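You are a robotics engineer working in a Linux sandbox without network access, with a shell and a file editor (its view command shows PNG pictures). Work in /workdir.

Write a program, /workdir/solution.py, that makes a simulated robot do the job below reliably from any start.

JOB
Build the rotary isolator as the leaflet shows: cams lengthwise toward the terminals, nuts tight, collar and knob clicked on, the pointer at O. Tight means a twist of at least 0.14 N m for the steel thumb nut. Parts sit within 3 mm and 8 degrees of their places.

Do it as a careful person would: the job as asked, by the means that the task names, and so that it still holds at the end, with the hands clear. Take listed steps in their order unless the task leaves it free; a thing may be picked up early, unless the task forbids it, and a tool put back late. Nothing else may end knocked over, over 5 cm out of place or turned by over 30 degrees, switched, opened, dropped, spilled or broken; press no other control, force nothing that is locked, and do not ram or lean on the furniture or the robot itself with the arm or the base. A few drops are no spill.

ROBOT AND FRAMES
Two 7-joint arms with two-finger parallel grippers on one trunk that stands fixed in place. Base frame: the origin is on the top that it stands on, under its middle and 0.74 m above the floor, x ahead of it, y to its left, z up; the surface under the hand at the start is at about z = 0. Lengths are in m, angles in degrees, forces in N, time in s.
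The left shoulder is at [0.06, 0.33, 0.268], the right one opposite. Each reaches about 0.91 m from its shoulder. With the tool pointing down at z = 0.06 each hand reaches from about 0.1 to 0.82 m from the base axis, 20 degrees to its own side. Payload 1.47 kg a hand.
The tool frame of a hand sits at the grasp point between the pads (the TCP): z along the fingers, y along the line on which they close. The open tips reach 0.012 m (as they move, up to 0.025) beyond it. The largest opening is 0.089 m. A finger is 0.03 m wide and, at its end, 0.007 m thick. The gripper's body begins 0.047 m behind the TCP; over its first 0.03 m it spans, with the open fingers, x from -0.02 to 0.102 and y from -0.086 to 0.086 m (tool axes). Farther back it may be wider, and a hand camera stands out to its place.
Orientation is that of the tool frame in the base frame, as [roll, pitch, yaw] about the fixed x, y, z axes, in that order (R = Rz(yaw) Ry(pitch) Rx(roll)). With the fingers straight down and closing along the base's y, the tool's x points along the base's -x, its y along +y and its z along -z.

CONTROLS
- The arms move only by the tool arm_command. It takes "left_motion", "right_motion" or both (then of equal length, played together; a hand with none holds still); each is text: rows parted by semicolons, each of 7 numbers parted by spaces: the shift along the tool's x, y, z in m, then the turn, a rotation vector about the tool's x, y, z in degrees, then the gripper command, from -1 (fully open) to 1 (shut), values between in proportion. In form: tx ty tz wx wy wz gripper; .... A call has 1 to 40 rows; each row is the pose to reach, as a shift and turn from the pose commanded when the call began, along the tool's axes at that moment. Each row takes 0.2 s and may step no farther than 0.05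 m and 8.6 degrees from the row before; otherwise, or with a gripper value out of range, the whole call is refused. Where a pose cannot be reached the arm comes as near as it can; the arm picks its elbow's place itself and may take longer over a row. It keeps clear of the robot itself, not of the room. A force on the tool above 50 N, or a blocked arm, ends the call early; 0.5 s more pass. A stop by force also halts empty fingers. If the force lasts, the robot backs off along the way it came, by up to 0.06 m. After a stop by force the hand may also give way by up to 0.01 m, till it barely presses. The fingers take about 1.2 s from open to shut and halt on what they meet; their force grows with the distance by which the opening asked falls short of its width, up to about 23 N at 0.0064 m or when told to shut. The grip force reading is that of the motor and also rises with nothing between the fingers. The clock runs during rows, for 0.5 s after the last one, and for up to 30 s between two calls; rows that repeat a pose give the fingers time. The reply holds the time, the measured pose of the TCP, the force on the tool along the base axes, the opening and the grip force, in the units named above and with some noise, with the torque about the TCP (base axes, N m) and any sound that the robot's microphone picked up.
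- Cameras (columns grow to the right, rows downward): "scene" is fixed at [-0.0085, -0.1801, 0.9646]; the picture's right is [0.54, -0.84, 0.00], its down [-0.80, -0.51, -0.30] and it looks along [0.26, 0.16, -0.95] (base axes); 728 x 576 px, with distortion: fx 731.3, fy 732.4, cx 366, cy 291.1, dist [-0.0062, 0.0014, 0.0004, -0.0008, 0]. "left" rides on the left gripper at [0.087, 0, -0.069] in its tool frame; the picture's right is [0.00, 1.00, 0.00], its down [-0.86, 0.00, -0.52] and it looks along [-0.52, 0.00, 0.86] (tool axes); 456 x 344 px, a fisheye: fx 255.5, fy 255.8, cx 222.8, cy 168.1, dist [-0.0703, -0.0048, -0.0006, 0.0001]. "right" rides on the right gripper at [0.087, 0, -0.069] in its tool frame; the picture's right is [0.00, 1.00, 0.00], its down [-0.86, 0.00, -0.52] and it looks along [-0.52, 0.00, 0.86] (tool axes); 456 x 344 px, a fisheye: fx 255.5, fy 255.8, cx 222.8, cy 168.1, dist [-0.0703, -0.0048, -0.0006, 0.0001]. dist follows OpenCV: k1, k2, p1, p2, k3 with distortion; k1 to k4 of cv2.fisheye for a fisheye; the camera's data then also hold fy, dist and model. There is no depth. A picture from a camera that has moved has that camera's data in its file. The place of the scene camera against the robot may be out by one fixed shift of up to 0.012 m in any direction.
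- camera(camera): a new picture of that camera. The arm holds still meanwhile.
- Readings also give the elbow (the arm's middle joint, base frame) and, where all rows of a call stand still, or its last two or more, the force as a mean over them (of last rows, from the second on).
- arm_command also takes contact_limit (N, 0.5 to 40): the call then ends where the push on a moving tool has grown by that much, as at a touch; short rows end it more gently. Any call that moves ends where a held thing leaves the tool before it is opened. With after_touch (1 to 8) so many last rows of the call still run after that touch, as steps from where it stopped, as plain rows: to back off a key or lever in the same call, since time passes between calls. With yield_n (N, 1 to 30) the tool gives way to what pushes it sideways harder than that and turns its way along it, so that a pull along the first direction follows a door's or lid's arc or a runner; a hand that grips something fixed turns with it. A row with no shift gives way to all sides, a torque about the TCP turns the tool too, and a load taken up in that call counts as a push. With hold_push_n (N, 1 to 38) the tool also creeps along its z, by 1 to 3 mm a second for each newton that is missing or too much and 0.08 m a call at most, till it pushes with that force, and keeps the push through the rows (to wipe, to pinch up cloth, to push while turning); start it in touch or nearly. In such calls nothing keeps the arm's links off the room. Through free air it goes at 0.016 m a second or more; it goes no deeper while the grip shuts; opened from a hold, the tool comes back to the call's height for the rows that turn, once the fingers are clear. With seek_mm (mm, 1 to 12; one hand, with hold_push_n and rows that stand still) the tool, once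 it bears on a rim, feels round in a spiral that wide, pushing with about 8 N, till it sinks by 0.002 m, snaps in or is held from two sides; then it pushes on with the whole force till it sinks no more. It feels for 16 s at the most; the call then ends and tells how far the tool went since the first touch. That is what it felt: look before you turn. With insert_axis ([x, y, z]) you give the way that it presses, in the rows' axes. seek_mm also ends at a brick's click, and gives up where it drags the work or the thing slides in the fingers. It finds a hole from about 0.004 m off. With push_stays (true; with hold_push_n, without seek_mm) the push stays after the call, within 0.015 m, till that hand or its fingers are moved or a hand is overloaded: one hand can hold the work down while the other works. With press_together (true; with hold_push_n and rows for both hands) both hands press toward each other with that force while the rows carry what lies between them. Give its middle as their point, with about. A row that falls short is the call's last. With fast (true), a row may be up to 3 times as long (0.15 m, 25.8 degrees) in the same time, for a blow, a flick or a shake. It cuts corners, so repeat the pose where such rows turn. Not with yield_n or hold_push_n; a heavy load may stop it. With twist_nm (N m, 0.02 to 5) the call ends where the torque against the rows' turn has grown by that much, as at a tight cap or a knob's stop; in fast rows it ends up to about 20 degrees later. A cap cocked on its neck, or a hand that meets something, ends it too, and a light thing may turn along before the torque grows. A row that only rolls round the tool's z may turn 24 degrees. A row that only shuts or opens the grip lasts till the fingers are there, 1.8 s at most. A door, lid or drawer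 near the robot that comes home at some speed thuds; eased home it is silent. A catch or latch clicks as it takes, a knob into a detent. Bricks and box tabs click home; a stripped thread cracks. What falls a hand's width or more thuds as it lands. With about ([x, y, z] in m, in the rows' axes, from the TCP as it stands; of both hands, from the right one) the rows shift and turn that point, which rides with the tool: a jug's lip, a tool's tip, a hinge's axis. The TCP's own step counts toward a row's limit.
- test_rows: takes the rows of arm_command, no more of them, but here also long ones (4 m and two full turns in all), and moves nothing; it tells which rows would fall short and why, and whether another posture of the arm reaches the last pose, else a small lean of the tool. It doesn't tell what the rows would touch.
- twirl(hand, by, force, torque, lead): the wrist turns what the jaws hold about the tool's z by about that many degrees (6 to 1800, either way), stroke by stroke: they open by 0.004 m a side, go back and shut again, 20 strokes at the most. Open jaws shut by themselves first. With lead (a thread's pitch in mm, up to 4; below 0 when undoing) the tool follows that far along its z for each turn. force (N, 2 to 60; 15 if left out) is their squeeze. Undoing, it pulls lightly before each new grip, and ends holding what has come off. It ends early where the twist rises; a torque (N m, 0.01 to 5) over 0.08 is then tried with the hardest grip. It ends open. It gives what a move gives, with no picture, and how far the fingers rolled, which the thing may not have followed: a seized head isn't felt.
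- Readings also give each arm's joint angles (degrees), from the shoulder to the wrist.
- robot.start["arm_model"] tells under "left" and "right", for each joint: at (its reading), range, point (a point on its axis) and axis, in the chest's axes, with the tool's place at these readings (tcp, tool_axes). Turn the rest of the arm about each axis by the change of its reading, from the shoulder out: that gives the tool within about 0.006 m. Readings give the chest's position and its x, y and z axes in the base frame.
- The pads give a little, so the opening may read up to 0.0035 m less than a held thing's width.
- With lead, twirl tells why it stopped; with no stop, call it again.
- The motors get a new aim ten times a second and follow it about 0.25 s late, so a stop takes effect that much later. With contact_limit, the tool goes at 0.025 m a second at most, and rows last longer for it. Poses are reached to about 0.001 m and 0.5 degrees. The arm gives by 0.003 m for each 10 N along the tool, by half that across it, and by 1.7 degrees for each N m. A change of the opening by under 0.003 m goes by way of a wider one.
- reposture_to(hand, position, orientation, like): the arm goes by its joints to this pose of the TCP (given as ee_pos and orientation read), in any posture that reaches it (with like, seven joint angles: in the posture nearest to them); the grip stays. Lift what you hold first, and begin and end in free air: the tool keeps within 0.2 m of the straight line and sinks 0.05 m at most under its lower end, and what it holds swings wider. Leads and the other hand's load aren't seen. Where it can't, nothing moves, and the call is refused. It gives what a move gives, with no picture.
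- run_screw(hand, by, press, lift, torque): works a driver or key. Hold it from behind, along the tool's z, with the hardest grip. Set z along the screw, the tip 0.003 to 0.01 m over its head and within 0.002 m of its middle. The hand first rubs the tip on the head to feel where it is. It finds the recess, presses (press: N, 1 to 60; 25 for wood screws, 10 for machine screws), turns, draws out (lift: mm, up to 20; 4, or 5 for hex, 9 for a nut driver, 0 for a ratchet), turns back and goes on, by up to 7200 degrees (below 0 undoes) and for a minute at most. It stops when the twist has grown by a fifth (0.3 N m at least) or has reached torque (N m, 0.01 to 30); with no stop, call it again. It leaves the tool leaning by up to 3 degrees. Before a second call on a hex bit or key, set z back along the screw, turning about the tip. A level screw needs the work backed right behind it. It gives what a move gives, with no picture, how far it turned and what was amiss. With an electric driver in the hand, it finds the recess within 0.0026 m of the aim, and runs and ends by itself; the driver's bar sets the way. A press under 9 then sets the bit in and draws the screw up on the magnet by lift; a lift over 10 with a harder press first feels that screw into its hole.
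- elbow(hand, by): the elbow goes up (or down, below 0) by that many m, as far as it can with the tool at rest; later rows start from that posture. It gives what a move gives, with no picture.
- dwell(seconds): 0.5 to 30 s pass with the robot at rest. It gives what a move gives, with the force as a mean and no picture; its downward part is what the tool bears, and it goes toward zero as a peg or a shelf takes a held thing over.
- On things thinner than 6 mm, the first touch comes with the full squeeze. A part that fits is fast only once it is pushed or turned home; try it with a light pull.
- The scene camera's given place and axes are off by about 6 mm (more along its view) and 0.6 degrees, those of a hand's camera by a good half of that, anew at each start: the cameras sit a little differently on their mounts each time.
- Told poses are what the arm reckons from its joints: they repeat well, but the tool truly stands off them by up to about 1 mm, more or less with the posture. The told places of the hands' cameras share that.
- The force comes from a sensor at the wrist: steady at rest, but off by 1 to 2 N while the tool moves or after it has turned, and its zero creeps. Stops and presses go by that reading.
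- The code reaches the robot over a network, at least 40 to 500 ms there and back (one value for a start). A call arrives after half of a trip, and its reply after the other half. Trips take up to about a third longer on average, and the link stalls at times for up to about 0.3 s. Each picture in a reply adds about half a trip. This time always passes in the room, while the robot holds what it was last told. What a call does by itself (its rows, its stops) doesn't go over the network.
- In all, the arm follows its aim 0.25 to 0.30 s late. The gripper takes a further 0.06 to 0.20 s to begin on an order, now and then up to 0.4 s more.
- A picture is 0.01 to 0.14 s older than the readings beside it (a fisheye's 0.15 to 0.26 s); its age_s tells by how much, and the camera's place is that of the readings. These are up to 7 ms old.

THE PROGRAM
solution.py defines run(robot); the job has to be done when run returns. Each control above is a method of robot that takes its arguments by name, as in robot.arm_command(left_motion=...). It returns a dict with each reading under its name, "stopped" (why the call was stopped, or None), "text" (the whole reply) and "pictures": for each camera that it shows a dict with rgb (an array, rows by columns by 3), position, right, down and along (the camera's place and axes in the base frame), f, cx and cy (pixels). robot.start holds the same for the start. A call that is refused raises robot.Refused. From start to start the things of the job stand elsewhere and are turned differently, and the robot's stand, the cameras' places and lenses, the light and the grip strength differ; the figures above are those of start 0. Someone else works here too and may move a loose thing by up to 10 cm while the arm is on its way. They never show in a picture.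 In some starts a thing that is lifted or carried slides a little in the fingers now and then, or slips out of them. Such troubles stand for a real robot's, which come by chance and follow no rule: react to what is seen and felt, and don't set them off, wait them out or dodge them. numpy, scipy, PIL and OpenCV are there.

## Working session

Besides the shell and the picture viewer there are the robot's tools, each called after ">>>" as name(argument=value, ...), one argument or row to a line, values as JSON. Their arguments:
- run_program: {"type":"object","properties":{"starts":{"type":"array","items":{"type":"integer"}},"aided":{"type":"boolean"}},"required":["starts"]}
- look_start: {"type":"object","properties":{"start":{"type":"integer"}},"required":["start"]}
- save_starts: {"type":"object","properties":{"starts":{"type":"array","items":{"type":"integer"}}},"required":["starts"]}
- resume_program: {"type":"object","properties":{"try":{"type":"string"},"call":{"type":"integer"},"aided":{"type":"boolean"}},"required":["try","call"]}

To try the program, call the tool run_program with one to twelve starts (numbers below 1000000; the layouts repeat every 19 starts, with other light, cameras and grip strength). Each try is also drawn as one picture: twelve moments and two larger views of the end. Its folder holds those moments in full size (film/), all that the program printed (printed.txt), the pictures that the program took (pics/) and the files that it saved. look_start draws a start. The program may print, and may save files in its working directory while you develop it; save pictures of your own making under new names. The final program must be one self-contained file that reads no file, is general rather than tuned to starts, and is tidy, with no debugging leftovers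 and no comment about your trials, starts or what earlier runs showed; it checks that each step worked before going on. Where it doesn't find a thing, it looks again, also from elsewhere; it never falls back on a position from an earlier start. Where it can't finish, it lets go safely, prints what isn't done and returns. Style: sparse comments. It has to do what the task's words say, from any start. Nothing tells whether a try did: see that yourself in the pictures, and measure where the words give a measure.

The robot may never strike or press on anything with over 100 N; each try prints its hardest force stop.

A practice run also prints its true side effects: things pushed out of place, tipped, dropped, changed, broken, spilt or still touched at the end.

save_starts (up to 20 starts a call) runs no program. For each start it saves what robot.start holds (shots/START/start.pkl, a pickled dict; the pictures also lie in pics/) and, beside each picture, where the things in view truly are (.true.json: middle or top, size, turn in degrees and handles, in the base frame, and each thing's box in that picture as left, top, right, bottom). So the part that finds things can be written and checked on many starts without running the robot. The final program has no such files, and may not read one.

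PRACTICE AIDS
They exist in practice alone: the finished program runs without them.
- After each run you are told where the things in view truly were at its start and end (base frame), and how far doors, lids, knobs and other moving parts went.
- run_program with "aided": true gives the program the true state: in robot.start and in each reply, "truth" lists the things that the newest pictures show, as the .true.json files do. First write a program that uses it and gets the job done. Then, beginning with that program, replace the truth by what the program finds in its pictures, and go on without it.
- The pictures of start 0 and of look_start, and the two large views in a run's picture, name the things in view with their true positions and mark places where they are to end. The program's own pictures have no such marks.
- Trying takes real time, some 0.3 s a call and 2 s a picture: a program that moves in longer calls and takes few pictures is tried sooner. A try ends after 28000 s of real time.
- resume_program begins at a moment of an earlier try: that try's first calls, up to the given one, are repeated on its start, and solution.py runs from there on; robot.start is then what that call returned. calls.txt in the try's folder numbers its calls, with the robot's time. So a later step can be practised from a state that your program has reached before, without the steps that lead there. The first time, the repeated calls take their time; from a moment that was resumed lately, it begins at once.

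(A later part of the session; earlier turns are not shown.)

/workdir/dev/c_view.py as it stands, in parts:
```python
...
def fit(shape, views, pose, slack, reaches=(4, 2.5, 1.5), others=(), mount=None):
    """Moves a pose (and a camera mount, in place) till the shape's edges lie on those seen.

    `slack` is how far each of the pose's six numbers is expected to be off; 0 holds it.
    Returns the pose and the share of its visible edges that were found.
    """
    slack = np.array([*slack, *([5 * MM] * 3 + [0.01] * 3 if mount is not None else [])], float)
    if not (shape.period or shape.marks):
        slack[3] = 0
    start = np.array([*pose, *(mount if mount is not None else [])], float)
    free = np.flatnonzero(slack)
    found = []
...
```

>>> run_program(
  starts=[1,2,3,4,6,7],
  aided=true,
)

```text
start 1: the program ran to its end; ended at 889 s after 485 calls; force stops 0; side effects: none; picture: runs/018_start1/film.png
truly, at the start (base frame, m): square spindle middle [0.415, -0.095, 0.046], turned -90.0 degrees; brown contact wafer middle [0.412, 0.281, 0.007], turned -118.0 degrees; white cam middle [0.17, -0.049, 0.007], turned 155.0 degrees; black contact wafer middle [0.203, 0.313, 0.007], turned 53.0 degrees; white cam middle [0.164, -0.096, 0.007], turned -53.0 degrees; grey contact wafer middle [0.234, -0.012, 0.007], turned -88.0 degrees; white cam middle [0.096, -0.232, 0.007], turned 109.0 degrees; top plate middle [0.425, 0.1, 0.004], turned 155.0 degrees; brass bush middle [0.123, 0.17, 0.008], turned 4.0 degrees; steel thumb nut middle [0.359, -0.159, 0.007], turned 144.0 degrees; steel thumb nut middle [0.428, -0.313, 0.007], turned 103.0 degrees; orange collar middle [0.43, -0.18, 0.011], turned -76.0 degrees; red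 pointer knob middle [0.297, -0.144, 0.016], turned 14.0 degrees; red lead middle [0.342, -0.38, 0.003]; red plug middle [0.223, -0.356, 0.006], turned -90.0 degrees; detent hub middle [0.325, 0.02, 0.012], turned to 0.0 degrees (shut 0.0, open 90.0)
truly, at the end (base frame, m): steel thumb nut middle [0.363, -0.174, 0.011], turned -171.0 degrees; orange collar middle [0.43, -0.18, 0.011], turned -76.0 degrees; red pointer knob middle [0.297, -0.144, 0.016], turned 14.0 degrees; red plug middle [0.223, -0.404, 0.006], turned -90.0 degrees; yellow plug middle [0.223, -0.454, 0.006], turned -90.0 degrees; red plug middle [0.223, -0.356, 0.006], turned -90.0 degrees; red lead middle [0.342, -0.38, 0.003]; yellow plug middle [0.223, -0.502, 0.006], turned -90.0 degrees; yellow lead middle [0.342, -0.478, 0.003]; red scrap tray middle [0.14, 0.68, 0.015], turned -90.0 degrees; wiring chart middle [0.559, -0.69, 0.133], turned -90.0 degrees
truly, parts that move: detent hub turns from 0 (shut) to 90 (open) degrees: 0 at the start, 0 to 0 on the way, 0 at the end
Trying again: the cam slid in the fingers.
Trying again: the cam slid in the fingers.
Trying again: the cam slid in the fingers.
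Trying again: the cam slid in the fingers.
Trying again: the nut slipped out of the fingers.
Stopped: the nut was not found. Not done: nut, collar, knob.

start 2: the program ran to its end; ended at 1186 s after 511 calls; force stops 0; side effects: none; picture: runs/018_start2/film.png
truly, at the start (base frame, m): square spindle middle [0.415, 0.005, 0.046], turned -90.0 degrees; brown contact wafer middle [0.434, 0.337, 0.007], turned -3.0 degrees; white cam middle [0.311, -0.057, 0.007], turned -70.0 degrees; black contact wafer middle [0.183, 0.244, 0.007], turned -7.0 degrees; white cam middle [0.242, 0.001, 0.007], turned -73.0 degrees; grey contact wafer middle [0.448, 0.105, 0.007], turned -95.0 degrees; white cam middle [0.207, -0.116, 0.007], turned -143.0 degrees; top plate middle [0.188, 0.127, 0.004], turned 101.0 degrees; brass bush middle [0.099, 0.032, 0.008], turned 171.0 degrees; steel thumb nut middle [0.352, 0.016, 0.007], turned 64.0 degrees; steel thumb nut middle [0.314, -0.186, 0.007], turned -121.0 degrees; orange collar middle [0.411, -0.065, 0.011], turned -148.0 degrees; red pointer knob middle [0.389, -0.156, 0.016], turned -53.0 degrees; detent hub middle [0.325, 0.12, 0.012], turned to 0.0 degrees (shut 0.0, open 90.0); leaflet middle [0.61, 0.031, 0.133], turned -91.0 degrees; red lead middle [0.342, -0.28, 0.003]
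truly, at the end (base frame, m): square spindle middle [0.325, 0.12, 0.05], turned -94.0 degrees; brown contact wafer middle [0.325, 0.12, 0.027], turned -90.0 degrees; black contact wafer middle [0.325, 0.12, 0.041], turned -90.0 degrees; grey contact wafer middle [0.325, 0.12, 0.055], turned -90.0 degrees; top plate middle [0.325, 0.12, 0.066], turned 90.0 degrees; brass bush middle [0.325, 0.121, 0.07], turned 123.0 degrees; steel thumb nut middle [0.325, 0.082, 0.077], turned 28.0 degrees; steel thumb nut middle [0.325, 0.158, 0.077], turned -77.0 degrees; orange collar middle [0.199, 0.116, 0.011], turned -57.0 degrees; red pointer knob middle [0.389, -0.156, 0.016], turned -53.0 degrees; yellow plug middle [0.223, -0.402, 0.006], turned -90.0 degrees; yellow plug middle [0.223, -0.354, 0.006], turned -90.0 degrees; yellow lead middle [0.342, -0.378, 0.003]; red plug middle [0.223, -0.304, 0.006], turned -90.0 degrees; red lead middle [0.342, -0.28, 0.003]; red plug middle [0.223, -0.256, 0.006], turned -90.0 degrees
truly, parts that move: detent hub turns from 0 (shut) to 90 (open) degrees: 0 at the start, 0 to 0 on the way, 0 at the end
Trying again: the cam slid in the fingers.
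Trying again: the top plate slipped out of the fingers.
Trying again: the collar slid in the fingers.
Trying again: the collar slid in the fingers.
Trying again: the collar slid in the fingers.
Trying again: the collar slid in the fingers.
Trying again: the collar slipped out of the fingers.
Trying again: the collar did not click on.
Trying again: the collar slid in the fingers.
Trying again: the collar did not click on.
Stopped: the collar could not be fitted. Not done: collar, knob.

start 3: the program ran to its end; ended at 1056 s after 501 calls; force stops 0; side effects: none; picture: runs/018_start3/film.png
truly, at the start (base frame, m): square spindle middle [0.415, 0.005, 0.046], turned -90.0 degrees; brown contact wafer middle [0.325, 0.426, 0.007], turned 120.0 degrees; white cam middle [0.261, 0.016, 0.007], turned -51.0 degrees; black contact wafer middle [0.19, 0.111, 0.007], turned 24.0 degrees; white cam middle [0.228, -0.061, 0.007], turned -139.0 degrees; grey contact wafer middle [0.257, 0.255, 0.007], turned -75.0 degrees; white cam middle [0.074, -0.075, 0.007], turned 113.0 degrees; top plate middle [0.439, 0.195, 0.004], turned 91.0 degrees; brass bush middle [0.11, 0.209, 0.008], turned -104.0 degrees; steel thumb nut middle [0.395, 0.051, 0.007], turned 176.0 degrees; steel thumb nut middle [0.274, -0.195, 0.007], turned 119.0 degrees; orange collar middle [0.407, -0.074, 0.011], turned -7.0 degrees; red pointer knob middle [0.392, -0.207, 0.016], turned 0.0 degrees; detent hub middle [0.325, 0.12, 0.012], turned to 0.0 degrees (shut 0.0, open 90.0); leaflet middle [0.607, 0.057, 0.133], turned -87.0 degrees; red lead middle [0.342, -0.28, 0.003]
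truly, at the end (base frame, m): square spindle middle [0.325, 0.12, 0.05], turned -90.0 degrees; brown contact wafer middle [0.325, 0.12, 0.027], turned 90.0 degrees; black contact wafer middle [0.325, 0.12, 0.041], turned -90.0 degrees; grey contact wafer middle [0.325, 0.12, 0.055], turned 90.0 degrees; top plate middle [0.325, 0.121, 0.066], turned 90.0 degrees; brass bush middle [0.325, 0.12, 0.07], turned 162.0 degrees; steel thumb nut middle [0.325, 0.082, 0.077], turned 57.0 degrees; orange collar middle [0.325, 0.121, 0.081], turned -89.0 degrees; red pointer knob middle [0.325, 0.12, 0.097], turned -90.0 degrees; yellow plug middle [0.223, -0.402, 0.006], turned -90.0 degrees; yellow plug middle [0.223, -0.354, 0.006], turned -90.0 degrees; yellow lead middle [0.342, -0.378, 0.003]; red plug middle [0.223, -0.304, 0.006], turned -90.0 degrees; red lead middle [0.342, -0.28, 0.003]; red plug middle [0.223, -0.256, 0.006], turned -90.0 degrees; wiring chart middle [0.559, -0.59, 0.133], turned -90.0 degrees
truly, parts that move: detent hub turns from 0 (shut) to 90 (open) degrees: 0 at the start, 0 to 0 on the way, 0 at the end
Trying again: the cam slid in the fingers.
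Trying again: the nut slid in the fingers.
The isolator is built.

start 4: the program ran to its end; ended at 1075 s after 453 calls; force stops 0; side effects: none; picture: runs/018_start4/film.png
truly, at the start (base frame, m): square spindle middle [0.415, -0.145, 0.046], turned -90.0 degrees; brown contact wafer middle [0.341, 0.168, 0.007], turned 68.0 degrees; white cam middle [0.35, -0.175, 0.007], turned -97.0 degrees; black contact wafer middle [0.16, 0.155, 0.007], turned 33.0 degrees; white cam middle [0.185, -0.135, 0.007], turned -107.0 degrees; grey contact wafer middle [0.154, 0.008, 0.007], turned -9.0 degrees; white cam middle [0.126, -0.187, 0.007], turned -112.0 degrees; top plate middle [0.433, -0.027, 0.004], turned 85.0 degrees; brass bush middle [0.156, -0.06, 0.008], turned -93.0 degrees; steel thumb nut middle [0.269, -0.165, 0.007], turned -101.0 degrees; steel thumb nut middle [0.129, -0.239, 0.007], turned 58.0 degrees; orange collar middle [0.361, -0.285, 0.011], turned 178.0 degrees; red pointer knob middle [0.361, -0.361, 0.016], turned 122.0 degrees; leaflet middle [0.592, -0.057, 0.133], turned -92.0 degrees; detent hub middle [0.325, -0.03, 0.012], turned to 0.0 degrees (shut 0.0, open 90.0); red lead middle [0.342, -0.43, 0.003]
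truly, at the end (base frame, m): square spindle middle [0.326, -0.03, 0.076], turned -145.0 degrees; brown contact wafer middle [0.325, -0.03, 0.027], turned 90.0 degrees; black contact wafer middle [0.325, -0.03, 0.041], turned 90.0 degrees; grey contact wafer middle [0.325, -0.029, 0.055], turned 90.0 degrees; white cam middle [0.324, -0.03, 0.055], turned -145.0 degrees; top plate middle [0.325, -0.029, 0.066], turned -90.0 degrees; brass bush middle [0.325, -0.03, 0.07], turned -97.0 degrees; steel thumb nut middle [0.325, 0.008, 0.077], turned -43.0 degrees; steel thumb nut middle [0.325, -0.068, 0.077], turned 95.0 degrees; orange collar middle [0.325, -0.029, 0.081], turned -90.0 degrees; red pointer knob middle [0.216, -0.023, 0.016], turned 152.0 degrees; red plug middle [0.223, -0.406, 0.006], turned -90.0 degrees; red plug middle [0.223, -0.454, 0.006], turned -90.0 degrees; red lead middle [0.342, -0.43, 0.003]; yellow plug middle [0.223, -0.504, 0.006], turned -90.0 degrees; yellow lead middle [0.342, -0.528, 0.003]
truly, parts that move: detent hub turns from 0 (shut) to 90 (open) degrees: 0 at the start, 0 to 0.1 on the way, 0.1 at the end
Trying again: the knob did not go on.
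Trying again: the knob slipped out of the fingers.
Stopped: the right hand fell short. Not done: knob.

start 6: the program ran to its end; ended at 392 s after 234 calls; force stops 0; side effects: none; picture: runs/018_start6/film.png
truly, at the start (base frame, m): square spindle middle [0.365, -0.145, 0.046], turned -90.0 degrees; brown contact wafer middle [0.419, 0.19, 0.007], turned 2.0 degrees; white cam middle [0.164, -0.159, 0.007], turned 160.0 degrees; black contact wafer middle [0.101, 0.214, 0.007], turned 57.0 degrees; white cam middle [0.083, -0.089, 0.007], turned -134.0 degrees; grey contact wafer middle [0.253, 0.217, 0.007], turned 24.0 degrees; white cam middle [0.227, -0.346, 0.007], turned 165.0 degrees; top plate middle [0.131, 0.065, 0.004], turned -164.0 degrees; brass bush middle [0.224, -0.145, 0.008], turned 106.0 degrees; steel thumb nut middle [0.208, -0.203, 0.007], turned -66.0 degrees; steel thumb nut middle [0.206, -0.271, 0.007], turned -44.0 degrees; orange collar middle [0.302, -0.268, 0.011], turned -36.0 degrees; red pointer knob middle [0.407, -0.266, 0.016], turned 123.0 degrees; leaflet middle [0.557, -0.116, 0.133], turned -88.0 degrees; red lead middle [0.292, -0.43, 0.003]; yellow lead middle [0.292, -0.528, 0.003]
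truly, at the end (base frame, m): square spindle middle [0.275, -0.03, 0.05], turned -89.0 degrees; brown contact wafer middle [0.419, 0.19, 0.007], turned 2.0 degrees; white cam middle [0.17, -0.025, 0.007], turned 160.0 degrees; black contact wafer middle [0.101, 0.214, 0.007], turned 57.0 degrees; white cam middle [0.083, -0.089, 0.007], turned -134.0 degrees; grey contact wafer middle [0.253, 0.217, 0.007], turned 24.0 degrees; white cam middle [0.227, -0.346, 0.007], turned 165.0 degrees; top plate middle [0.131, 0.065, 0.004], turned -164.0 degrees; brass bush middle [0.224, -0.145, 0.008], turned 106.0 degrees; steel thumb nut middle [0.208, -0.203, 0.007], turned -66.0 degrees; steel thumb nut middle [0.206, -0.271, 0.007], turned -44.0 degrees; orange collar middle [0.302, -0.268, 0.011], turned -36.0 degrees; red pointer knob middle [0.407, -0.266, 0.016], turned 123.0 degrees; red lead middle [0.292, -0.43, 0.003]; red plug middle [0.173, -0.406, 0.006], turned -90.0 degrees; red plug middle [0.173, -0.454, 0.006], turned -90.0 degrees
truly, parts that move: detent hub turns from 0 (shut) to 90 (open) degrees: 0 at the start, 0 to 0 on the way, 0 at the end
Trying again: the cam slid in the fingers.
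Trying again: the cam slid in the fingers.
Trying again: the cam slid in the fingers.
Trying again: the cam slid in the fingers.
Trying again: the cam slid in the fingers.
Trying again: the cam slid in the fingers.
Trying again: the cam slid in the fingers.
Trying again: the cam slid in the fingers.
Stopped: the cam could not be fitted. Not done: cam, brown wafer, cam, black wafer, cam, grey wafer, top plate, bush, nut, nut, collar, knob.

start 7: the program ran to its end; ended at 1152 s after 582 calls; force stops 0; side effects: none; picture: runs/018_start7/film.png
truly, at the start (base frame, m): square spindle middle [0.415, -0.045, 0.046], turned -90.0 degrees; brown contact wafer middle [0.495, 0.35, 0.007], turned 141.0 degrees; white cam middle [0.16, 0.025, 0.007], turned -100.0 degrees; black contact wafer middle [0.228, 0.225, 0.007], turned 153.0 degrees; white cam middle [0.182, -0.093, 0.007], turned -6.0 degrees; grey contact wafer middle [0.3, 0.376, 0.007], turned -88.0 degrees; white cam middle [0.121, -0.244, 0.007], turned 100.0 degrees; top plate middle [0.442, 0.078, 0.004], turned 16.0 degrees; brass bush middle [0.224, 0.07, 0.008], turned 100.0 degrees; steel thumb nut middle [0.371, -0.136, 0.007], turned 135.0 degrees; steel thumb nut middle [0.349, -0.243, 0.007], turned 175.0 degrees; orange collar middle [0.282, -0.049, 0.011], turned -113.0 degrees; red pointer knob middle [0.423, -0.262, 0.016], turned -37.0 degrees; detent hub middle [0.325, 0.07, 0.012], turned to 0.0 degrees (shut 0.0, open 90.0); red lead middle [0.342, -0.33, 0.003]; red plug middle [0.223, -0.306, 0.006], turned -90.0 degrees
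truly, at the end (base frame, m): square spindle middle [0.325, 0.07, 0.05], turned -90.0 degrees; brown contact wafer middle [0.325, 0.07, 0.027], turned 90.0 degrees; black contact wafer middle [0.325, 0.07, 0.041], turned 90.0 degrees; grey contact wafer middle [0.325, 0.07, 0.055], turned 90.0 degrees; top plate middle [0.325, 0.07, 0.066], turned -90.0 degrees; brass bush middle [0.325, 0.069, 0.07], turned 110.0 degrees; steel thumb nut middle [0.325, 0.108, 0.077], turned -177.0 degrees; orange collar middle [0.325, 0.069, 0.082], turned -84.0 degrees; red pointer knob middle [0.423, -0.262, 0.016], turned -37.0 degrees; yellow plug middle [0.223, -0.404, 0.006], turned -90.0 degrees; yellow plug middle [0.223, -0.452, 0.006], turned -90.0 degrees; yellow lead middle [0.342, -0.428, 0.003]; red plug middle [0.223, -0.354, 0.006], turned -90.0 degrees; red lead middle [0.342, -0.33, 0.003]; red plug middle [0.223, -0.306, 0.006], turned -90.0 degrees; wiring chart middle [0.559, -0.64, 0.133], turned -90.0 degrees
truly, parts that move: detent hub turns from 0 (shut) to 90 (open) degrees: 0 at the start, 0 to 0 on the way, 0 at the end
Trying again: the cam slid in the fingers.
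Trying again: the cam slid in the fingers.
Trying again: the cam slipped out of the fingers.
Trying again: the top plate slid in the fingers.
Trying again: the nut did not go on.
Trying again: the collar slipped out of the fingers.
Stopped: the collar was not found. Not done: collar, knob.
```

```bash
cd /workdir/runs; for d in 018_*; do echo "#### $d"; grep -E "PRINT|FAILED|HALTED|REFUSED|end;|FETCH|SEARCH" $d/out.txt | cut -c1-200 | head -30; done
```

```text
#### 018_start1
[126 214] PRINT Trying again: the cam slid in the fingers.
[144 239] PRINT Trying again: the cam slid in the fingers.
[162 264] PRINT Trying again: the cam slid in the fingers.
[189 306] plan black wafer left (0, -31, 90, 54) lean 6 [227.9 290.4  27. ] [322.2   6. ] room 58 FETCH
[225 368] plan cam right (0, 0, 130, 23) lean 18 [ 101.3 -225.8   30.5] [420.6  18. ] room 32 FETCH
[242 394] GRAB FAILED cam z 144 [ 215.4 -129.3    0. ] [102.7  -0.    0. ] truth [ 217. -126.] z[0.0, 0.014] yaw 145.0 tilt 0
[254 409] PRINT Trying again: the cam slid in the fingers.
[339 504] plan bush left (0, 0, 0, 22) lean 6 [122.7 167.1  33.4] [285.   6.] room 77 FETCH
[388 581] HALTED ('the right hand was stopped on its way',)
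[389 582] PRINT Trying again: the nut slipped out of the fingers.
[410 766] SEARCH right (0.42, 0.3, 0.22, -160, 10)
[413 772] SEARCH right (0.33, 0.25, 0.24, -90, 5)
[416 777] SEARCH right (0.4, 0.44, 0.2, -120, 5)
[419 780] SEARCH right (0.3, 0.38, 0.22, 0, 0)
[422 786] SEARCH right (0.44, 0.14, 0.2, 180, 5)
[425 793] SEARCH right (0.24, 0.46, 0.2, -60, 5)
[428 798] SEARCH right (0.22, 0.16, 0.22, 0, 0)
[431 802] SEARCH right (0.36, 0.06, 0.22, 180, 10)
[434 809] SEARCH right (0.19, 0.1, 0.21, -125, 10)
[437 813] SEARCH right (0.22, 0.06, 0.22, -160, 10)
[440 817] SEARCH right (0.13, 0.1, 0.2, -30, 5)
[443 823] SEARCH right (0.21, 0.0, 0.24, -90, 5)
[446 827] SEARCH left (0.36, 0.06, 0.22, 180, 10)
[450 836] SEARCH left (0.21, 0.0, 0.24, -90, 5)
[453 841] SEARCH left (0.22, 0.06, 0.22, -160, 10)
[456 845] SEARCH left (0.44, 0.14, 0.2, 180, 5)
[459 849] SEARCH left (0.19, 0.1, 0.21, -125, 10)
[462 853] SEARCH left (0.13, 0.1, 0.2, -30, 5)
[465 857] SEARCH left (0.22, 0.16, 0.22, 0, 0)
[468 860] SEARCH left (0.33, 0.25, 0.24, -90, 5)
#### 018_start2
[124 229] PRINT Trying again: the cam slid in the fingers.
[150 277] plan black wafer left (-10, 0, 0, 54) lean 12 [197.9 240.   26.7] [352.8  12. ] room 20 FETCH
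[228 407] HALTED ('the left hand was stopped on its way',)
[229 408] PRINT Trying again: the top plate slipped out of the fingers.
[229 408] SEARCH left (0.36, 0.06, 0.22, 180, 10)
[232 412] SEARCH left (0.22, 0.16, 0.22, 0, 0)
[238 427] plan top plate right (0, -31, 90, 54) lean 6 [260.8 144.4  25.5] [147.8   6. ] room 3 FETCH
[260 467] GRAB FAILED top plate z 43 [200.7   5.    0. ] [-22.5   0.   -0. ] truth [248. -26.] z[0.0, 0.008] yaw -22.0 tilt 180
[261 469] SEARCH left (0.21, 0.0, 0.24, -90, 5)
[365 942] PRINT Trying again: the collar slid in the fingers.
[385 977] PRINT Trying again: the collar slid in the fingers.
[403 1005] PRINT Trying again: the collar slid in the fingers.
[421 1032] PRINT Trying again: the collar slid in the fingers.
[437 1058] HALTED ('the left hand was stopped on its way',)
[438 1059] PRINT Trying again: the collar slipped out of the fingers.
[438 1059] SEARCH left (0.19, 0.1, 0.21, -125, 10)
[461 1099] PRINT Trying again: the collar did not click on.
[479 1126] PRINT Trying again: the collar slid in the fingers.
[503 1170] PRINT Trying again: the collar did not click on.
[503 1170] PRINT Stopped: the collar could not be fitted. Not done: collar, knob.
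[511 1186] end; real 1817 s, 100 pictures
#### 018_start3
[171 279] GRAB FAILED cam z 145 [ 74.  -75.5   0. ] [112.1   0.    0. ] truth [ 74. -75.] z[0.0, 0.014] yaw 113.0 tilt 0
[178 289] GRAB FAILED cam z 145 [ 73.9 -75.1   0. ] [112.6   0.    0. ] truth [ 74. -75.] z[0.0, 0.014] yaw 113.0 tilt 0
[185 295] plan cam right (0, 0, 0, 27) lean 0 [ 75.2 -75.3  29.9] [112.   0.] room 48 FETCH
[190 302] GRAB FAILED cam z 49 [ 75.2 -75.3   0. ] [112.   0.   0.] truth [ 74. -75.] z[0.0, 0.014] yaw 113.0 tilt 0
[191 304] SEARCH right (0.13, 0.1, 0.2, -30, 5)
[201 315] plan cam right (0, 0, 0, 27) lean 0 [ 73.5 -75.1  29.9] [110.9   0. ] room 49 FETCH
[206 322] GRAB FAILED cam z 49 [ 73.5 -75.1   0. ] [110.9   0.    0. ] truth [ 74. -75.] z[0.0, 0.014] yaw 113.0 tilt 0
[207 324] SEARCH right (0.13, 0.1, 0.2, -30, 5)
[218 334] plan cam right (0, 0, 0, 27) lean 0 [ 73.6 -75.   29.9] [112.7   0. ] room 50 FETCH
[223 341] GRAB FAILED cam z 48 [ 73.6 -75.    0. ] [112.7   0.    0. ] truth [ 74. -75.] z[0.0, 0.014] yaw 113.0 tilt 0
[224 343] SEARCH right (0.13, 0.1, 0.2, -30, 5)
[234 353] plan cam right (0, 0, 0, 27) lean 0 [ 73.6 -75.3  29.9] [111.4   0. ] room 49 FETCH
[239 360] GRAB FAILED cam z 48 [ 73.6 -75.3   0. ] [111.4   0.    0. ] truth [ 74. -75.] z[0.0, 0.014] yaw 113.0 tilt 0
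[240 362] SEARCH right (0.13, 0.1, 0.2, -30, 5)
[252 372] plan cam right (0, 0, 50, 23) lean 0 [ 73.8 -75.   30. ] [160.9   0. ] room 46 FETCH
[278 411] PRINT Trying again: the cam slid in the fingers.
[349 525] plan bush left (0, 0, 0, 22) lean 18 [114.8 200.9  34. ] [300.  18.] room 61 FETCH
[403 596] PRINT Trying again: the nut slid in the fingers.
[499 1050] PRINT The isolator is built.
[501 1056] end; real 1659 s, 94 pictures
#### 018_start4
[157 286] plan cam right (0, 0, 0, 27) lean 12 [ 129.5 -182.2   29.5] [69.3 12. ] room 22 FETCH
[206 366] plan top plate right (0, 31, 90, 54) lean 0 [401.  -23.7  24.1] [355.5   0. ] room 10 FETCH
[265 471] plan nut right (0, 0, 0, 22) lean 18 [ 134.1 -231.5   30.5] [60. 18.] room 40 FETCH
[273 482] HALTED ('the right hand fell short',)
[275 484] plan nut right (0, 0, 0, 22) lean 18 [ 135.2 -233.1   30.5] [45. 18.] room 32 FETCH
[282 492] GRAB FAILED nut z 42 [ 129.7 -238.6    0. ] [0. 0. 0.] truth [ 129. -239.] z[0.0, 0.014] yaw 58.0 tilt 0
[284 494] plan nut right (0, 0, 0, 22) lean 18 [ 131.7 -231.1   30.5] [75. 18.] room 39 FETCH
[397 991] PRINT Trying again: the knob did not go on.
[406 1005] GRAB FAILED knob z 145 [215.5 -25.9   0. ] [153.3   0.    0. ] truth [210. -67.] z[0.0, 0.031] yaw 169.0 tilt 0
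[417 1020] HALTED ('the right hand was stopped on its way',)
[418 1021] PRINT Trying again: the knob slipped out of the fingers.
[418 1021] SEARCH right (0.22, 0.06, 0.22, -160, 10)
[429 1034] GRAB FAILED knob z 47 [237.9 -52.7   0. ] [196.5   0.    0. ] truth [239. -54.] z[0.0, 0.031] yaw -164.0 tilt 0
[443 1054] HALTED ('the right hand fell short',)
[444 1055] PRINT Stopped: the right hand fell short. Not done: knob.
[453 1075] end; real 1722 s, 87 pictures
#### 018_start6
[100 189] PRINT Trying again: the cam slid in the fingers.
[118 215] PRINT Trying again: the cam slid in the fingers.
[136 242] PRINT Trying again: the cam slid in the fingers.
[154 269] PRINT Trying again: the cam slid in the fingers.
[172 295] PRINT Trying again: the cam slid in the fingers.
[190 321] PRINT Trying again: the cam slid in the fingers.
[208 346] PRINT Trying again: the cam slid in the fingers.
[226 373] PRINT Trying again: the cam slid in the fingers.
[226 373] PRINT Stopped: the cam could not be fitted. Not done: cam, brown wafer, cam, black wafer, cam, grey wafer, top plate, bush, nut, nut, collar, knob.
[234 392] end; real 518 s, 49 pictures
#### 018_start7
[89 132] PRINT Trying again: the cam slid in the fingers.
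[198 299] plan cam right (0, 0, 130, 23) lean 18 [ 125.1 -237.6   30.5] [408.2  18. ] room 37 FETCH
[215 322] GRAB FAILED cam z 145 [ 184.9 -114.7    0. ] [110.  -0.   0.] truth [ 186. -112.] z[0.0, 0.014] yaw 127.0 tilt 0
[227 335] PRINT Trying again: the cam slid in the fingers.
[244 357] HALTED ('the right hand was stopped on its way',)
[245 358] PRINT Trying again: the cam slipped out of the fingers.
[245 358] SEARCH left (0.36, 0.06, 0.22, 180, 10)
[250 369] SEARCH left (0.22, 0.06, 0.22, -160, 10)
[254 373] plan cam left (0, 0, 130, 23) lean 6 [238.4  19.7  29.9] [264.2   6. ] room 10 FETCH
[271 397] GRAB FAILED cam z 144 [200.7  -4.6  -0. ] [162.8   0.    0. ] truth [200.  -4.] z[0.0, 0.014] yaw -170.0 tilt 0
[340 500] PRINT Trying again: the top plate slid in the fingers.
[426 610] PRINT Trying again: the nut did not go on.
[500 1032] PRINT Trying again: the collar slipped out of the fingers.
[500 1032] SEARCH left (0.36, 0.06, 0.22, 180, 10)
[503 1036] SEARCH left (0.22, 0.06, 0.22, -160, 10)
[506 1038] SEARCH left (0.21, 0.0, 0.24, -90, 5)
[509 1042] SEARCH left (0.44, 0.14, 0.2, 180, 5)
[512 1046] SEARCH left (0.19, 0.1, 0.21, -125, 10)
[515 1050] SEARCH left (0.22, 0.16, 0.22, 0, 0)
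[518 1054] SEARCH left (0.33, 0.25, 0.24, -90, 5)
[521 1059] SEARCH left (0.13, 0.1, 0.2, -30, 5)
[524 1062] SEARCH right (0.36, 0.06, 0.22, 180, 10)
[528 1070] SEARCH right (0.21, 0.0, 0.24, -90, 5)
[531 1074] SEARCH left (0.42, 0.3, 0.22, -160, 10)
[536 1083] SEARCH right (0.22, 0.06, 0.22, -160, 10)
[540 1090] SEARCH left (0.3, 0.38, 0.22, 0, 0)
[544 1097] SEARCH right (0.19, 0.1, 0.21, -125, 10)
[548 1104] SEARCH right (0.44, 0.14, 0.2, 180, 5)
[551 1107] SEARCH right (0.22, 0.16, 0.22, 0, 0)
[554 1114] SEARCH right (0.13, 0.1, 0.2, -30, 5)
```

```bash
cd /workdir/runs; for d in 018_*; do echo "#### $d"; grep -E "check_hold" $d/out.txt | sed -E 's/fit check_hold //; s/expected //; s/ +/ /g' | cut -c1-170 ; done
```

```text
#### 018_start1
[70 117] d [0.1 0.2 0. ] [-0.1 0.1 0. ] score 0.65 [324.7 19.7 111.8] [0.3 0.1 0. ]truth [326. 20.] z[0.112, 0.196] yaw -90.0 tilt 0
[87 140] d [-1.2 -0.3 -1.5] [-0.2 -1. 1.9] score 0.70 [325.2 19.6 115.2] [90.4 0. -0.1]truth [325. 20.] z[0.115, 0.129] yaw 90.0 tilt 0
[106 178] d [-0.9 -0.9 0.4] [ 0.3 -0.2 -0.3] score 0.65 [323.3 22.1 118.1] [-89.9 -0.1 0. ]truth [324. 21.] z[0.118, 0.133] yaw 90.0 tilt 0
[126 214] d [-0.7 -0.2 -2.3] [ 0.1 -1.1 1.4] score 0.68 [324.8 19.5 114.9] [90.4 0.2 0. ]truth [325. 20.] z[0.02, 0.034] yaw 90.0 tilt 0
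[144 239] d [-1.7 -0.1 -1.3] [ 0. -0.2 1.1] score 0.76 [324.9 20. 114.8] [90.3 -0.2 0.3]truth [325. 20.] z[0.02, 0.034] yaw 90.0 tilt 0
[162 264] d [-1.5 -0.2 -1.5] [-0. -0.4 1.4] score 0.71 [324.5 20. 113.6] [90.6 0.1 0.2]truth [325. 20.] z[0.02, 0.034] yaw 90.0 tilt 0
[180 288] d [-1.3 -0.1 -1.4] [-0.4 -0.1 0.6] score 0.75 [324.5 19.9 114.5] [90.5 -0.1 0.2]truth [325. 20.] z[0.02, 0.034] yaw 90.0 tilt 0
[215 345] d [-1. -1.2 -0.2] [0.8 0.1 0.2] score 0.64 [322.1 21.9 118.1] [89.8 0. 0.1]truth [322. 20.] z[0.118, 0.132] yaw 90.0 tilt 0
[254 409] d [-1.7 -0.2 -1.5] [ 0.2 -0.6 1.3] score 0.74 [325.5 19.1 114.5] [90.3 -0.1 0.5]truth [326. 19.] z[0.114, 0.128] yaw 90.0 tilt 1
[272 433] d [-1.3 -0.2 -1. ] [-0. -0.3 1.4] score 0.71 [324.4 19.2 114.7] [90.7 -0.2 0. ]truth [325. 19.] z[0.115, 0.129] yaw 90.0 tilt 0
[290 460] d [0.1 0.4 1. ] [ 0.6 -0.5 -0. ] score 0.79 [324.5 18.9 117.1] [90.4 -0.4 -0.1]truth [324. 20.] z[0.117, 0.131] yaw -89.0 tilt 0
[311 497] d [-0.8 -0.7 -0.2] [0.3 1.1 0.3] score 0.62 [323.2 22.4 120.2] [90.2 -0. 0.2]truth [324. 20.] z[0.12, 0.129] yaw 90.0 tilt 0
[365 542] d [-0.9 -1.2 -0.5] [ 0. 0.3 -0.7] score 0.76 [323.1 22.2 111.1] [-14.8 -0. 0.2]truth [323. 19.] z[0.111, 0.126] yaw -11.0 tilt 0
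[401 596] d [-0.2 -0.3 -0.2] [ 0. 0.6 -0.1] score 0.58 [325.6 -18.5 114.3] [75.3 -0.3 -0.1]truth [326. -18.] z[0.115, 0.129] yaw 179.0 tilt 0
#### 018_start2
[70 129] d [-0.5 -0.2 0.2] [-0.1 -0.1 -0.4] score 0.91 [324.4 121.1 111.7] [ 0. -0. 0.2]truth [325. 120.] z[0.112, 0.196] yaw -90.0 tilt 0
[87 157] d [-1. 0.2 -1.1] [1.2 2.9 2.3] score 0.68 [324.8 120.8 114.8] [-89.9 -0. 0.4]truth [325. 120.] z[0.115, 0.129] yaw 90.0 tilt 0
[106 196] d [ 1.5 0.8 -0.1] [ 0. -0.1 -0.1] score 0.70 [324.6 117.6 117.2] [-90.5 -0. 0.1]truth [326. 119.] z[0.117, 0.131] yaw -90.0 tilt 0
[124 229] d [-1.5 0.1 -1.4] [ 1.1 -2. -1.2] score 0.71 [323.8 120.7 114.9] [90.3 -0.1 0.2]truth [324. 120.] z[0.115, 0.129] yaw -90.0 tilt 0
[142 258] d [-1.3 0.2 -1.5] [ 1.1 -1.9 -2. ] score 0.69 [325. 120.5 115.4] [89.9 0.3 -0.3]truth [325. 120.] z[0.02, 0.034] yaw 91.0 tilt 0
[176 319] d [ 1.4 0.7 -0.6] [-0.2 -0.2 0.3] score 0.57 [323.7 117.7 117.9] [89.7 -0. -0.1]truth [325. 119.] z[0.117, 0.131] yaw -90.0 tilt 0
[193 350] d [-0.4 0.7 -0.4] [ 0.7 1. -2.9] score 0.59 [324.8 115.8 115.2] [-90.3 0.1 -0. ]truth [324. 119.] z[0.115, 0.129] yaw 90.0 tilt 0
[210 379] d [1.6 0.6 0.4] [-0.1 0.1 0.5] score 0.75 [324.6 118.5 118.3] [89.6 0.1 -0.1]truth [326. 120.] z[0.118, 0.132] yaw -90.0 tilt 0
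[277 498] d [ 0.3 -0.3 -0.2] [-0.3 -0.3 0.3] score 0.74 [324.8 120.5 121.9] [-90.2 0. 0.2]truth [325. 120.] z[0.121, 0.13] yaw 90.0 tilt 180
[299 531] d [ 1.4 0.9 -0.3] [ 0. -0.6 0. ] score 0.72 [323.9 117.6 111.3] [14.6 0.1 -0.1]truth [325. 119.] z[0.111, 0.126] yaw -175.0 tilt 0
[322 566] d [1.6 1.1 0.4] [ 0. -0.4 -0.6] score 0.60 [323.3 79.5 115.5] [-0.2 0.3 -0. ]truth [324. 82.] z[0.115, 0.13] yaw 64.0 tilt 0
[345 763] d [ 0.4 -0.9 -0.2] [ 0. 0. -1.2] score 0.68 [325.7 158.3 114.6] [59.8 -0.5 -0.1]truth [326. 158.] z[0.114, 0.129] yaw -62.0 tilt 1
[365 942] d [0.3 0.6 0.1] [0.3 0.1 1.3] score 0.30 [324. 120.4 120.5] [-90. 0.1 -0.1]truth [325. 120.] z[0.118, 0.139] yaw -90.0 tilt 0
[385 977] d [1.4 1.5 0. ] [0.2 0. 0.3] score 0.65 [324. 118.4 120.5] [-90.5 0.1 -0. ]truth [325. 121.] z[0.12, 0.141] yaw -90.0 tilt 0
[403 1005] d [ 1.3 1.9 -0.2] [0.5 0.1 0.6] score 0.61 [324. 117.7 120.1] [-90.1 0.2 0. ]truth [325. 120.] z[0.12, 0.141] yaw -90.0 tilt 0
[421 1032] d [ 0.3 2.7 -1.6] [ 2.9 -2. -0.3] score 0.47 [323.8 117.9 120.5] [-90.5 -0.4 0.1]truth [325. 120.] z[0.12, 0.142] yaw -90.0 tilt 0
[453 1081] d [1.5 1.2 0.2] [ 0.1 -0.1 0.2] score 0.64 [324.3 118. 120.9] [-90.4 -0.1 0.5]truth [326. 120.] z[0.12, 0.142] yaw -90.0 tilt 0
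[479 1126] d [1.4 1.7 0.2] [0.3 0.1 0.3] score 0.64 [324.6 118.1 120.4] [-90.2 -0. 0.1]truth [326. 121.] z[0.12, 0.141] yaw -90.0 tilt 0
[497 1154] d [ 0.6 1.6 -0.9] [ 2. -1.5 -1.2] score 0.45 [323.7 118.1 120. ] [-90.2 -0.1 0. ]truth [325. 121.] z[0.12, 0.141] yaw -90.0 tilt 0
#### 018_start3
[70 114] d [ 0.8 -0.5 0.7] [0.1 0.3 0.2] score 0.91 [324.5 122.1 112.2] [0.1 0.1 0. ]truth [326. 121.] z[0.112, 0.197] yaw -90.0 tilt 0
[89 143] d [-0.8 -1. -0.9] [-0. 0.8 -0.4] score 0.77 [324.8 121.7 114.7] [-89.8 -0.1 0. ]truth [325. 121.] z[0.115, 0.129] yaw 90.0 tilt 0
[108 176] d [0.6 1.5 0.4] [ 0.3 -0. 0.1] score 0.71 [326.8 118.7 117.4] [90.3 -0.1 -0.1]truth [326. 120.] z[0.118, 0.132] yaw 90.0 tilt 0
[135 220] d [-0.2 0.2 0. ] [ 0. 1.1 -1. ] score 0.74 [328.4 119.3 114.5] [-89.6 -0. 0.4]truth [327. 120.] z[0.115, 0.129] yaw 90.0 tilt 1
[152 247] d [ 0.4 1.6 -0.2] [ 0.5 0. -0.2] score 0.58 [326.1 119.5 118. ] [-89.2 0.1 0.1]truth [325. 121.] z[0.118, 0.132] yaw -89.0 tilt 0
[278 411] d [-1.2 -1.1 -1.4] [-0.2 -0.1 -1.1] score 0.76 [324.7 121.7 114. ] [-90. -0.1 0.2]truth [325. 121.] z[0.114, 0.128] yaw -90.0 tilt 0
[297 444] d [-0.9 0.2 -0.3] [-0.5 -1.6 1.2] score 0.72 [328. 119.4 113.9] [90.2 0.1 0.2]truth [326. 120.] z[0.114, 0.128] yaw 90.0 tilt 0
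[314 474] d [0.5 0.4 0.4] [ 0.3 0.1 -0.1] score 0.74 [325.9 119. 117.5] [-89.6 0. 0. ]truth [325. 119.] z[0.118, 0.132] yaw 90.0 tilt 0
[341 513] d [ 0.4 1.6 -0. ] [ 0.7 0. -0.2] score 0.71 [326.9 118.7 120.6] [90.4 0.1 -0.2]truth [326. 120.] z[0.12, 0.129] yaw 90.0 tilt 0
[375 557] d [0.6 1.3 0.3] [ 0. -0.4 -0.5] score 0.82 [326.8 118.4 111.6] [-29.6 -0.1 0.2]truth [326. 119.] z[0.112, 0.127] yaw -134.0 tilt 0
[403 596] d [0.8 2.1 0.1] [ 0. -0.1 -1. ] score 0.73 [326.7 80.6 115.1] [-44.5 -0.1 0.3]truth [326. 82.] z[0.115, 0.129] yaw 132.0 tilt 0
[421 619] d [0.4 1.8 0.2] [ 0. -0.8 -0.5] score 0.70 [327. 81. 115.7] [-44.6 0.1 0. ]truth [326. 83.] z[0.116, 0.13] yaw 132.0 tilt 0
[448 819] d [ 0.9 -0.4 -0.1] [ 0. 0.1 -0.2] score 0.71 [324.2 158.6 114.8] [60.3 0.2 0.1]truth [325. 158.] z[0.115, 0.129] yaw 179.0 tilt 0
[469 1000] d [-0.9 1.4 -0.3] [ 0.4 -0.4 0.7] score 0.65 [324.6 121.3 120.6] [-89.8 0. 0.1]truth [325. 121.] z[0.121, 0.142] yaw -90.0 tilt 0
[493 1041] d [-1.1 0.7 -0. ] [-0.1 -1.2 -0.6] score 0.71 [324.8 120.5 112.1] [-89.8 -0.2 -0.1]truth [325. 120.] z[0.112, 0.143] yaw -90.0 tilt 0
#### 018_start4
[70 127] d [-0.2 -0.1 0.2] [-0. -0. -1.] score 0.87 [325.8 -29.5 112. ] [0.3 0. 0.1]truth [325. -30.] z[0.112, 0.196] yaw -90.0 tilt 0
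[87 150] d [-1.4 -0.1 -0.9] [ 1.2 -0.7 -0.9] score 0.75 [325.9 -29.9 114.9] [90.5 -0.1 0.4]truth [325. -30.] z[0.114, 0.128] yaw -90.0 tilt 0
[107 188] d [ 1.1 1.2 -0. ] [-0.4 0.2 -0.7] score 0.80 [322.6 -31.9 118.1] [89.9 0. -0.3]truth [324. -31.] z[0.118, 0.132] yaw 90.0 tilt 0
[131 232] d [-1.1 -0.3 -1.1] [ 1. -0.5 -0.8] score 0.75 [325.7 -29.1 114.6] [90.7 0.3 -0.4]truth [325. -30.] z[0.114, 0.128] yaw -90.0 tilt 0
[149 268] d [1.1 1. 0.2] [-0. -0.2 -0.4] score 0.68 [323.3 -32. 118.8] [89.9 0.2 -0.1]truth [325. -31.] z[0.119, 0.133] yaw 90.0 tilt 0
[183 328] d [-0.2 0.1 -0.2] [ 0.3 -1.3 -1.5] score 0.72 [326.1 -30. 114.9] [90.4 0.2 0.2]truth [325. -30.] z[0.034, 0.048] yaw -89.0 tilt 0
[200 356] d [0.5 0.1 0.4] [0.4 0.1 0.3] score 0.77 [325.2 -28.9 117.9] [-89.4 -0.1 -0.2]truth [325. -29.] z[0.118, 0.132] yaw 90.0 tilt 0
[234 418] d [ 0.9 0. -0.3] [-0.3 -0.3 -0.3] score 0.69 [322.9 -32.1 121.8] [-90.3 0.2 -0.1]truth [325. -32.] z[0.121, 0.13] yaw -90.0 tilt 0
[259 461] d [ 0.5 -0. -0.5] [ 0. 0.7 -0.4] score 0.74 [326.1 -30.2 112.2] [15.1 -0. 0.3]truth [326. -30.] z[0.111, 0.127] yaw -78.0 tilt 0
[310 532] d [ 0.3 -1. -0.3] [ 0. 1.1 -0.2] score 0.74 [326.2 -67.6 114.5] [60.4 -0.2 -0.1]truth [325. -68.] z[0.114, 0.129] yaw 118.0 tilt 0
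[331 718] d [ 0.4 -1.2 -0. ] [ 0. 0.4 -0.8] score 0.58 [325.5 8.4 115.2] [75.3 0.1 0. ]truth [325. 7.] z[0.115, 0.129] yaw -26.0 tilt 0
[352 907] d [ 0.4 -0.3 0.6] [-0.5 0. 0.2] score 0.67 [325.7 -29. 120.5] [-89.9 -0.6 0.1]truth [326. -30.] z[0.12, 0.142] yaw -90.0 tilt 1
[371 938] d [-0.7 0.5 -1.4] [-1.3 -0.8 0.5] score 0.47 [325.5 -30. 111.7] [-89.6 -0. 0.1]truth [325. -31.] z[0.103, 0.137] yaw -90.0 tilt 3
#### 018_start6
[83 164] d [0.3 0.1 0.1] [-0. 0. 0.] score 0.79 [274.7 -30.6 112.5] [-0.1 -0.1 0. ]truth [275. -30.] z[0.112, 0.196] yaw -90.0 tilt 0
[100 189] d [-2.6 -0.1 -2.5] [0.1 0. 0.1] score 0.79 [275.1 -30.1 115.6] [90.2 -0.1 -0.3]truth [275. -30.] z[0.115, 0.129] yaw 90.0 tilt 0
[118 215] d [-2.5 0.2 -2.5] [-0.1 0.3 -0.3] score 0.80 [275. -30.9 116.1] [90.3 0.3 0.1]truth [275. -31.] z[0.116, 0.13] yaw 90.0 tilt 0
[136 242] d [-2.4 0.2 -2.7] [-0.2 -0.4 -0.2] score 0.81 [274.2 -31.1 115. ] [90. 0.3 0.2]truth [274. -31.] z[0.114, 0.128] yaw 90.0 tilt 0
[154 269] d [-2.6 0.1 -2.7] [0.4 0.4 0.2] score 0.81 [274.7 -30.7 115.1] [90.3 0.1 0. ]truth [275. -30.] z[0.115, 0.129] yaw 90.0 tilt 0
[172 295] d [-2. 0. -2.3] [-0.1 -0. 0.2] score 0.77 [275.1 -31. 115. ] [90.3 0. -0.3]truth [275. -31.] z[0.114, 0.129] yaw 90.0 tilt 0
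[190 321] d [-2.3 0.1 -2.6] [0. 0. 0.] score 0.78 [275. -31.2 115.5] [90.2 -0.1 -0.1]truth [275. -31.] z[0.115, 0.129] yaw 90.0 tilt 0
[208 346] d [-2.2 0.1 -2.7] [ 0.1 -0.3 -0.1] score 0.78 [274.5 -30.3 114.6] [90.1 -0.1 -0.2]truth [275. -30.] z[0.114, 0.128] yaw 90.0 tilt 0
[226 373] d [-2.1 0.1 -2.1] [-0.1 -0. 0. ] score 0.78 [274.6 -30.3 115.2] [90.1 0.4 -0. ]truth [275. -30.] z[0.115, 0.129] yaw 90.0 tilt 0
#### 018_start7
[70 106] d [-0.6 0.9 0.3] [-0. -0.3 -0.5] score 0.95 [325.4 69.7 111.8] [-0.3 -0.7 -0. ]truth [325. 70.] z[0.112, 0.196] yaw -90.0 tilt 0
[89 132] d [-1.5 1. -1.6] [-1.6 -0.6 0.9] score 0.78 [323.8 66.5 114.6] [90.3 0.1 -0.1]truth [325. 69.] z[0.115, 0.129] yaw -92.0 tilt 0
[107 153] d [-0.8 0.8 -0.7] [-0.6 -1. 2. ] score 0.78 [323.2 67.1 114.1] [90.3 -0.2 -0.2]truth [324. 69.] z[0.115, 0.128] yaw -90.0 tilt 0
[124 179] d [ 1.3 -0.4 0.3] [ 0.8 0.1 -0.8] score 0.75 [322.4 68.6 117.6] [90.4 -0.2 0.1]truth [324. 68.] z[0.118, 0.132] yaw 91.0 tilt 0
[149 218] d [-1. 0.1 -1.4] [-0. -0.7 -1.2] score 0.73 [325.6 69.3 114.8] [-90.2 0.3 -0. ]truth [326. 70.] z[0.115, 0.129] yaw -91.0 tilt 0
[168 250] d [ 1. -0.1 0. ] [ 0.8 0.8 -0.9] score 0.66 [322.8 68.1 117.4] [90.5 -0. 0.3]truth [325. 67.] z[0.118, 0.132] yaw 90.0 tilt 0
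[227 335] d [ 0. -0.1 -2.8] [-1. -1.8 1.9] score 0.75 [324.6 70.2 114.7] [90.1 -0.4 0.2]truth [325. 70.] z[0.02, 0.034] yaw -90.0 tilt 0
[283 412] d [-0.8 0.9 -0.9] [-1.5 -1.6 2.2] score 0.74 [323.6 67.1 114.1] [90.3 0.1 0.1]truth [323. 69.] z[0.113, 0.127] yaw -90.0 tilt 0
[301 440] d [ 1.3 -1.2 0.4] [0.2 0.2 0.2] score 0.75 [322.7 68.1 118. ] [-89.3 0.1 -0.1]truth [325. 67.] z[0.118, 0.132] yaw 90.0 tilt 0
[340 500] d [ 1.2 -1. -2.2] [ 0.5 -0.1 -0.8] score 0.66 [323. 68.9 120.6] [-89.2 0.2 -0.2]truth [325. 68.] z[0.118, 0.127] yaw -89.0 tilt 0
[358 523] d [ 1. -0.5 0.2] [ 0.7 0. -0.5] score 0.70 [323.6 68.4 120. ] [-89.2 0.3 -0.1]truth [325. 68.] z[0.12, 0.129] yaw -89.0 tilt 0
[382 551] d [1.2 1.1 0. ] [ 0. -0.5 0.6] score 0.68 [322.8 68.1 111.9] [ 0.3 -0.2 -0.1]truth [325. 69.] z[0.112, 0.127] yaw 99.0 tilt 0
[402 578] d [-0.2 0.4 -1.2] [ 0. 1.1 -2.4] score 0.65 [325.3 32.9 115.1] [74.6 -0. -0. ]truth [325. 32.] z[0.112, 0.126] yaw -111.0 tilt 1
[445 638] d [1. 0.9 0.3] [ 0. -1.3 -0.5] score 0.71 [323.5 30.4 113.7] [-14.5 -0. 0.1]truth [325. 32.] z[0.114, 0.128] yaw 160.0 tilt 0
[468 831] d [-0.3 -0.9 -0. ] [ 0. 0.6 -0.5] score 0.63 [326.1 108.3 114.8] [59.7 -0.3 -0.4]truth [326. 108.] z[0.114, 0.129] yaw -165.0 tilt 1
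[491 1016] d [ 0.6 0.7 -1.7] [ 1.7 -1.2 -1.1] score 0.52 [322.9 68.3 119. ] [-89.2 0.2 -0.2]truth [324. 71.] z[0.115, 0.137] yaw -89.0 tilt 1
```

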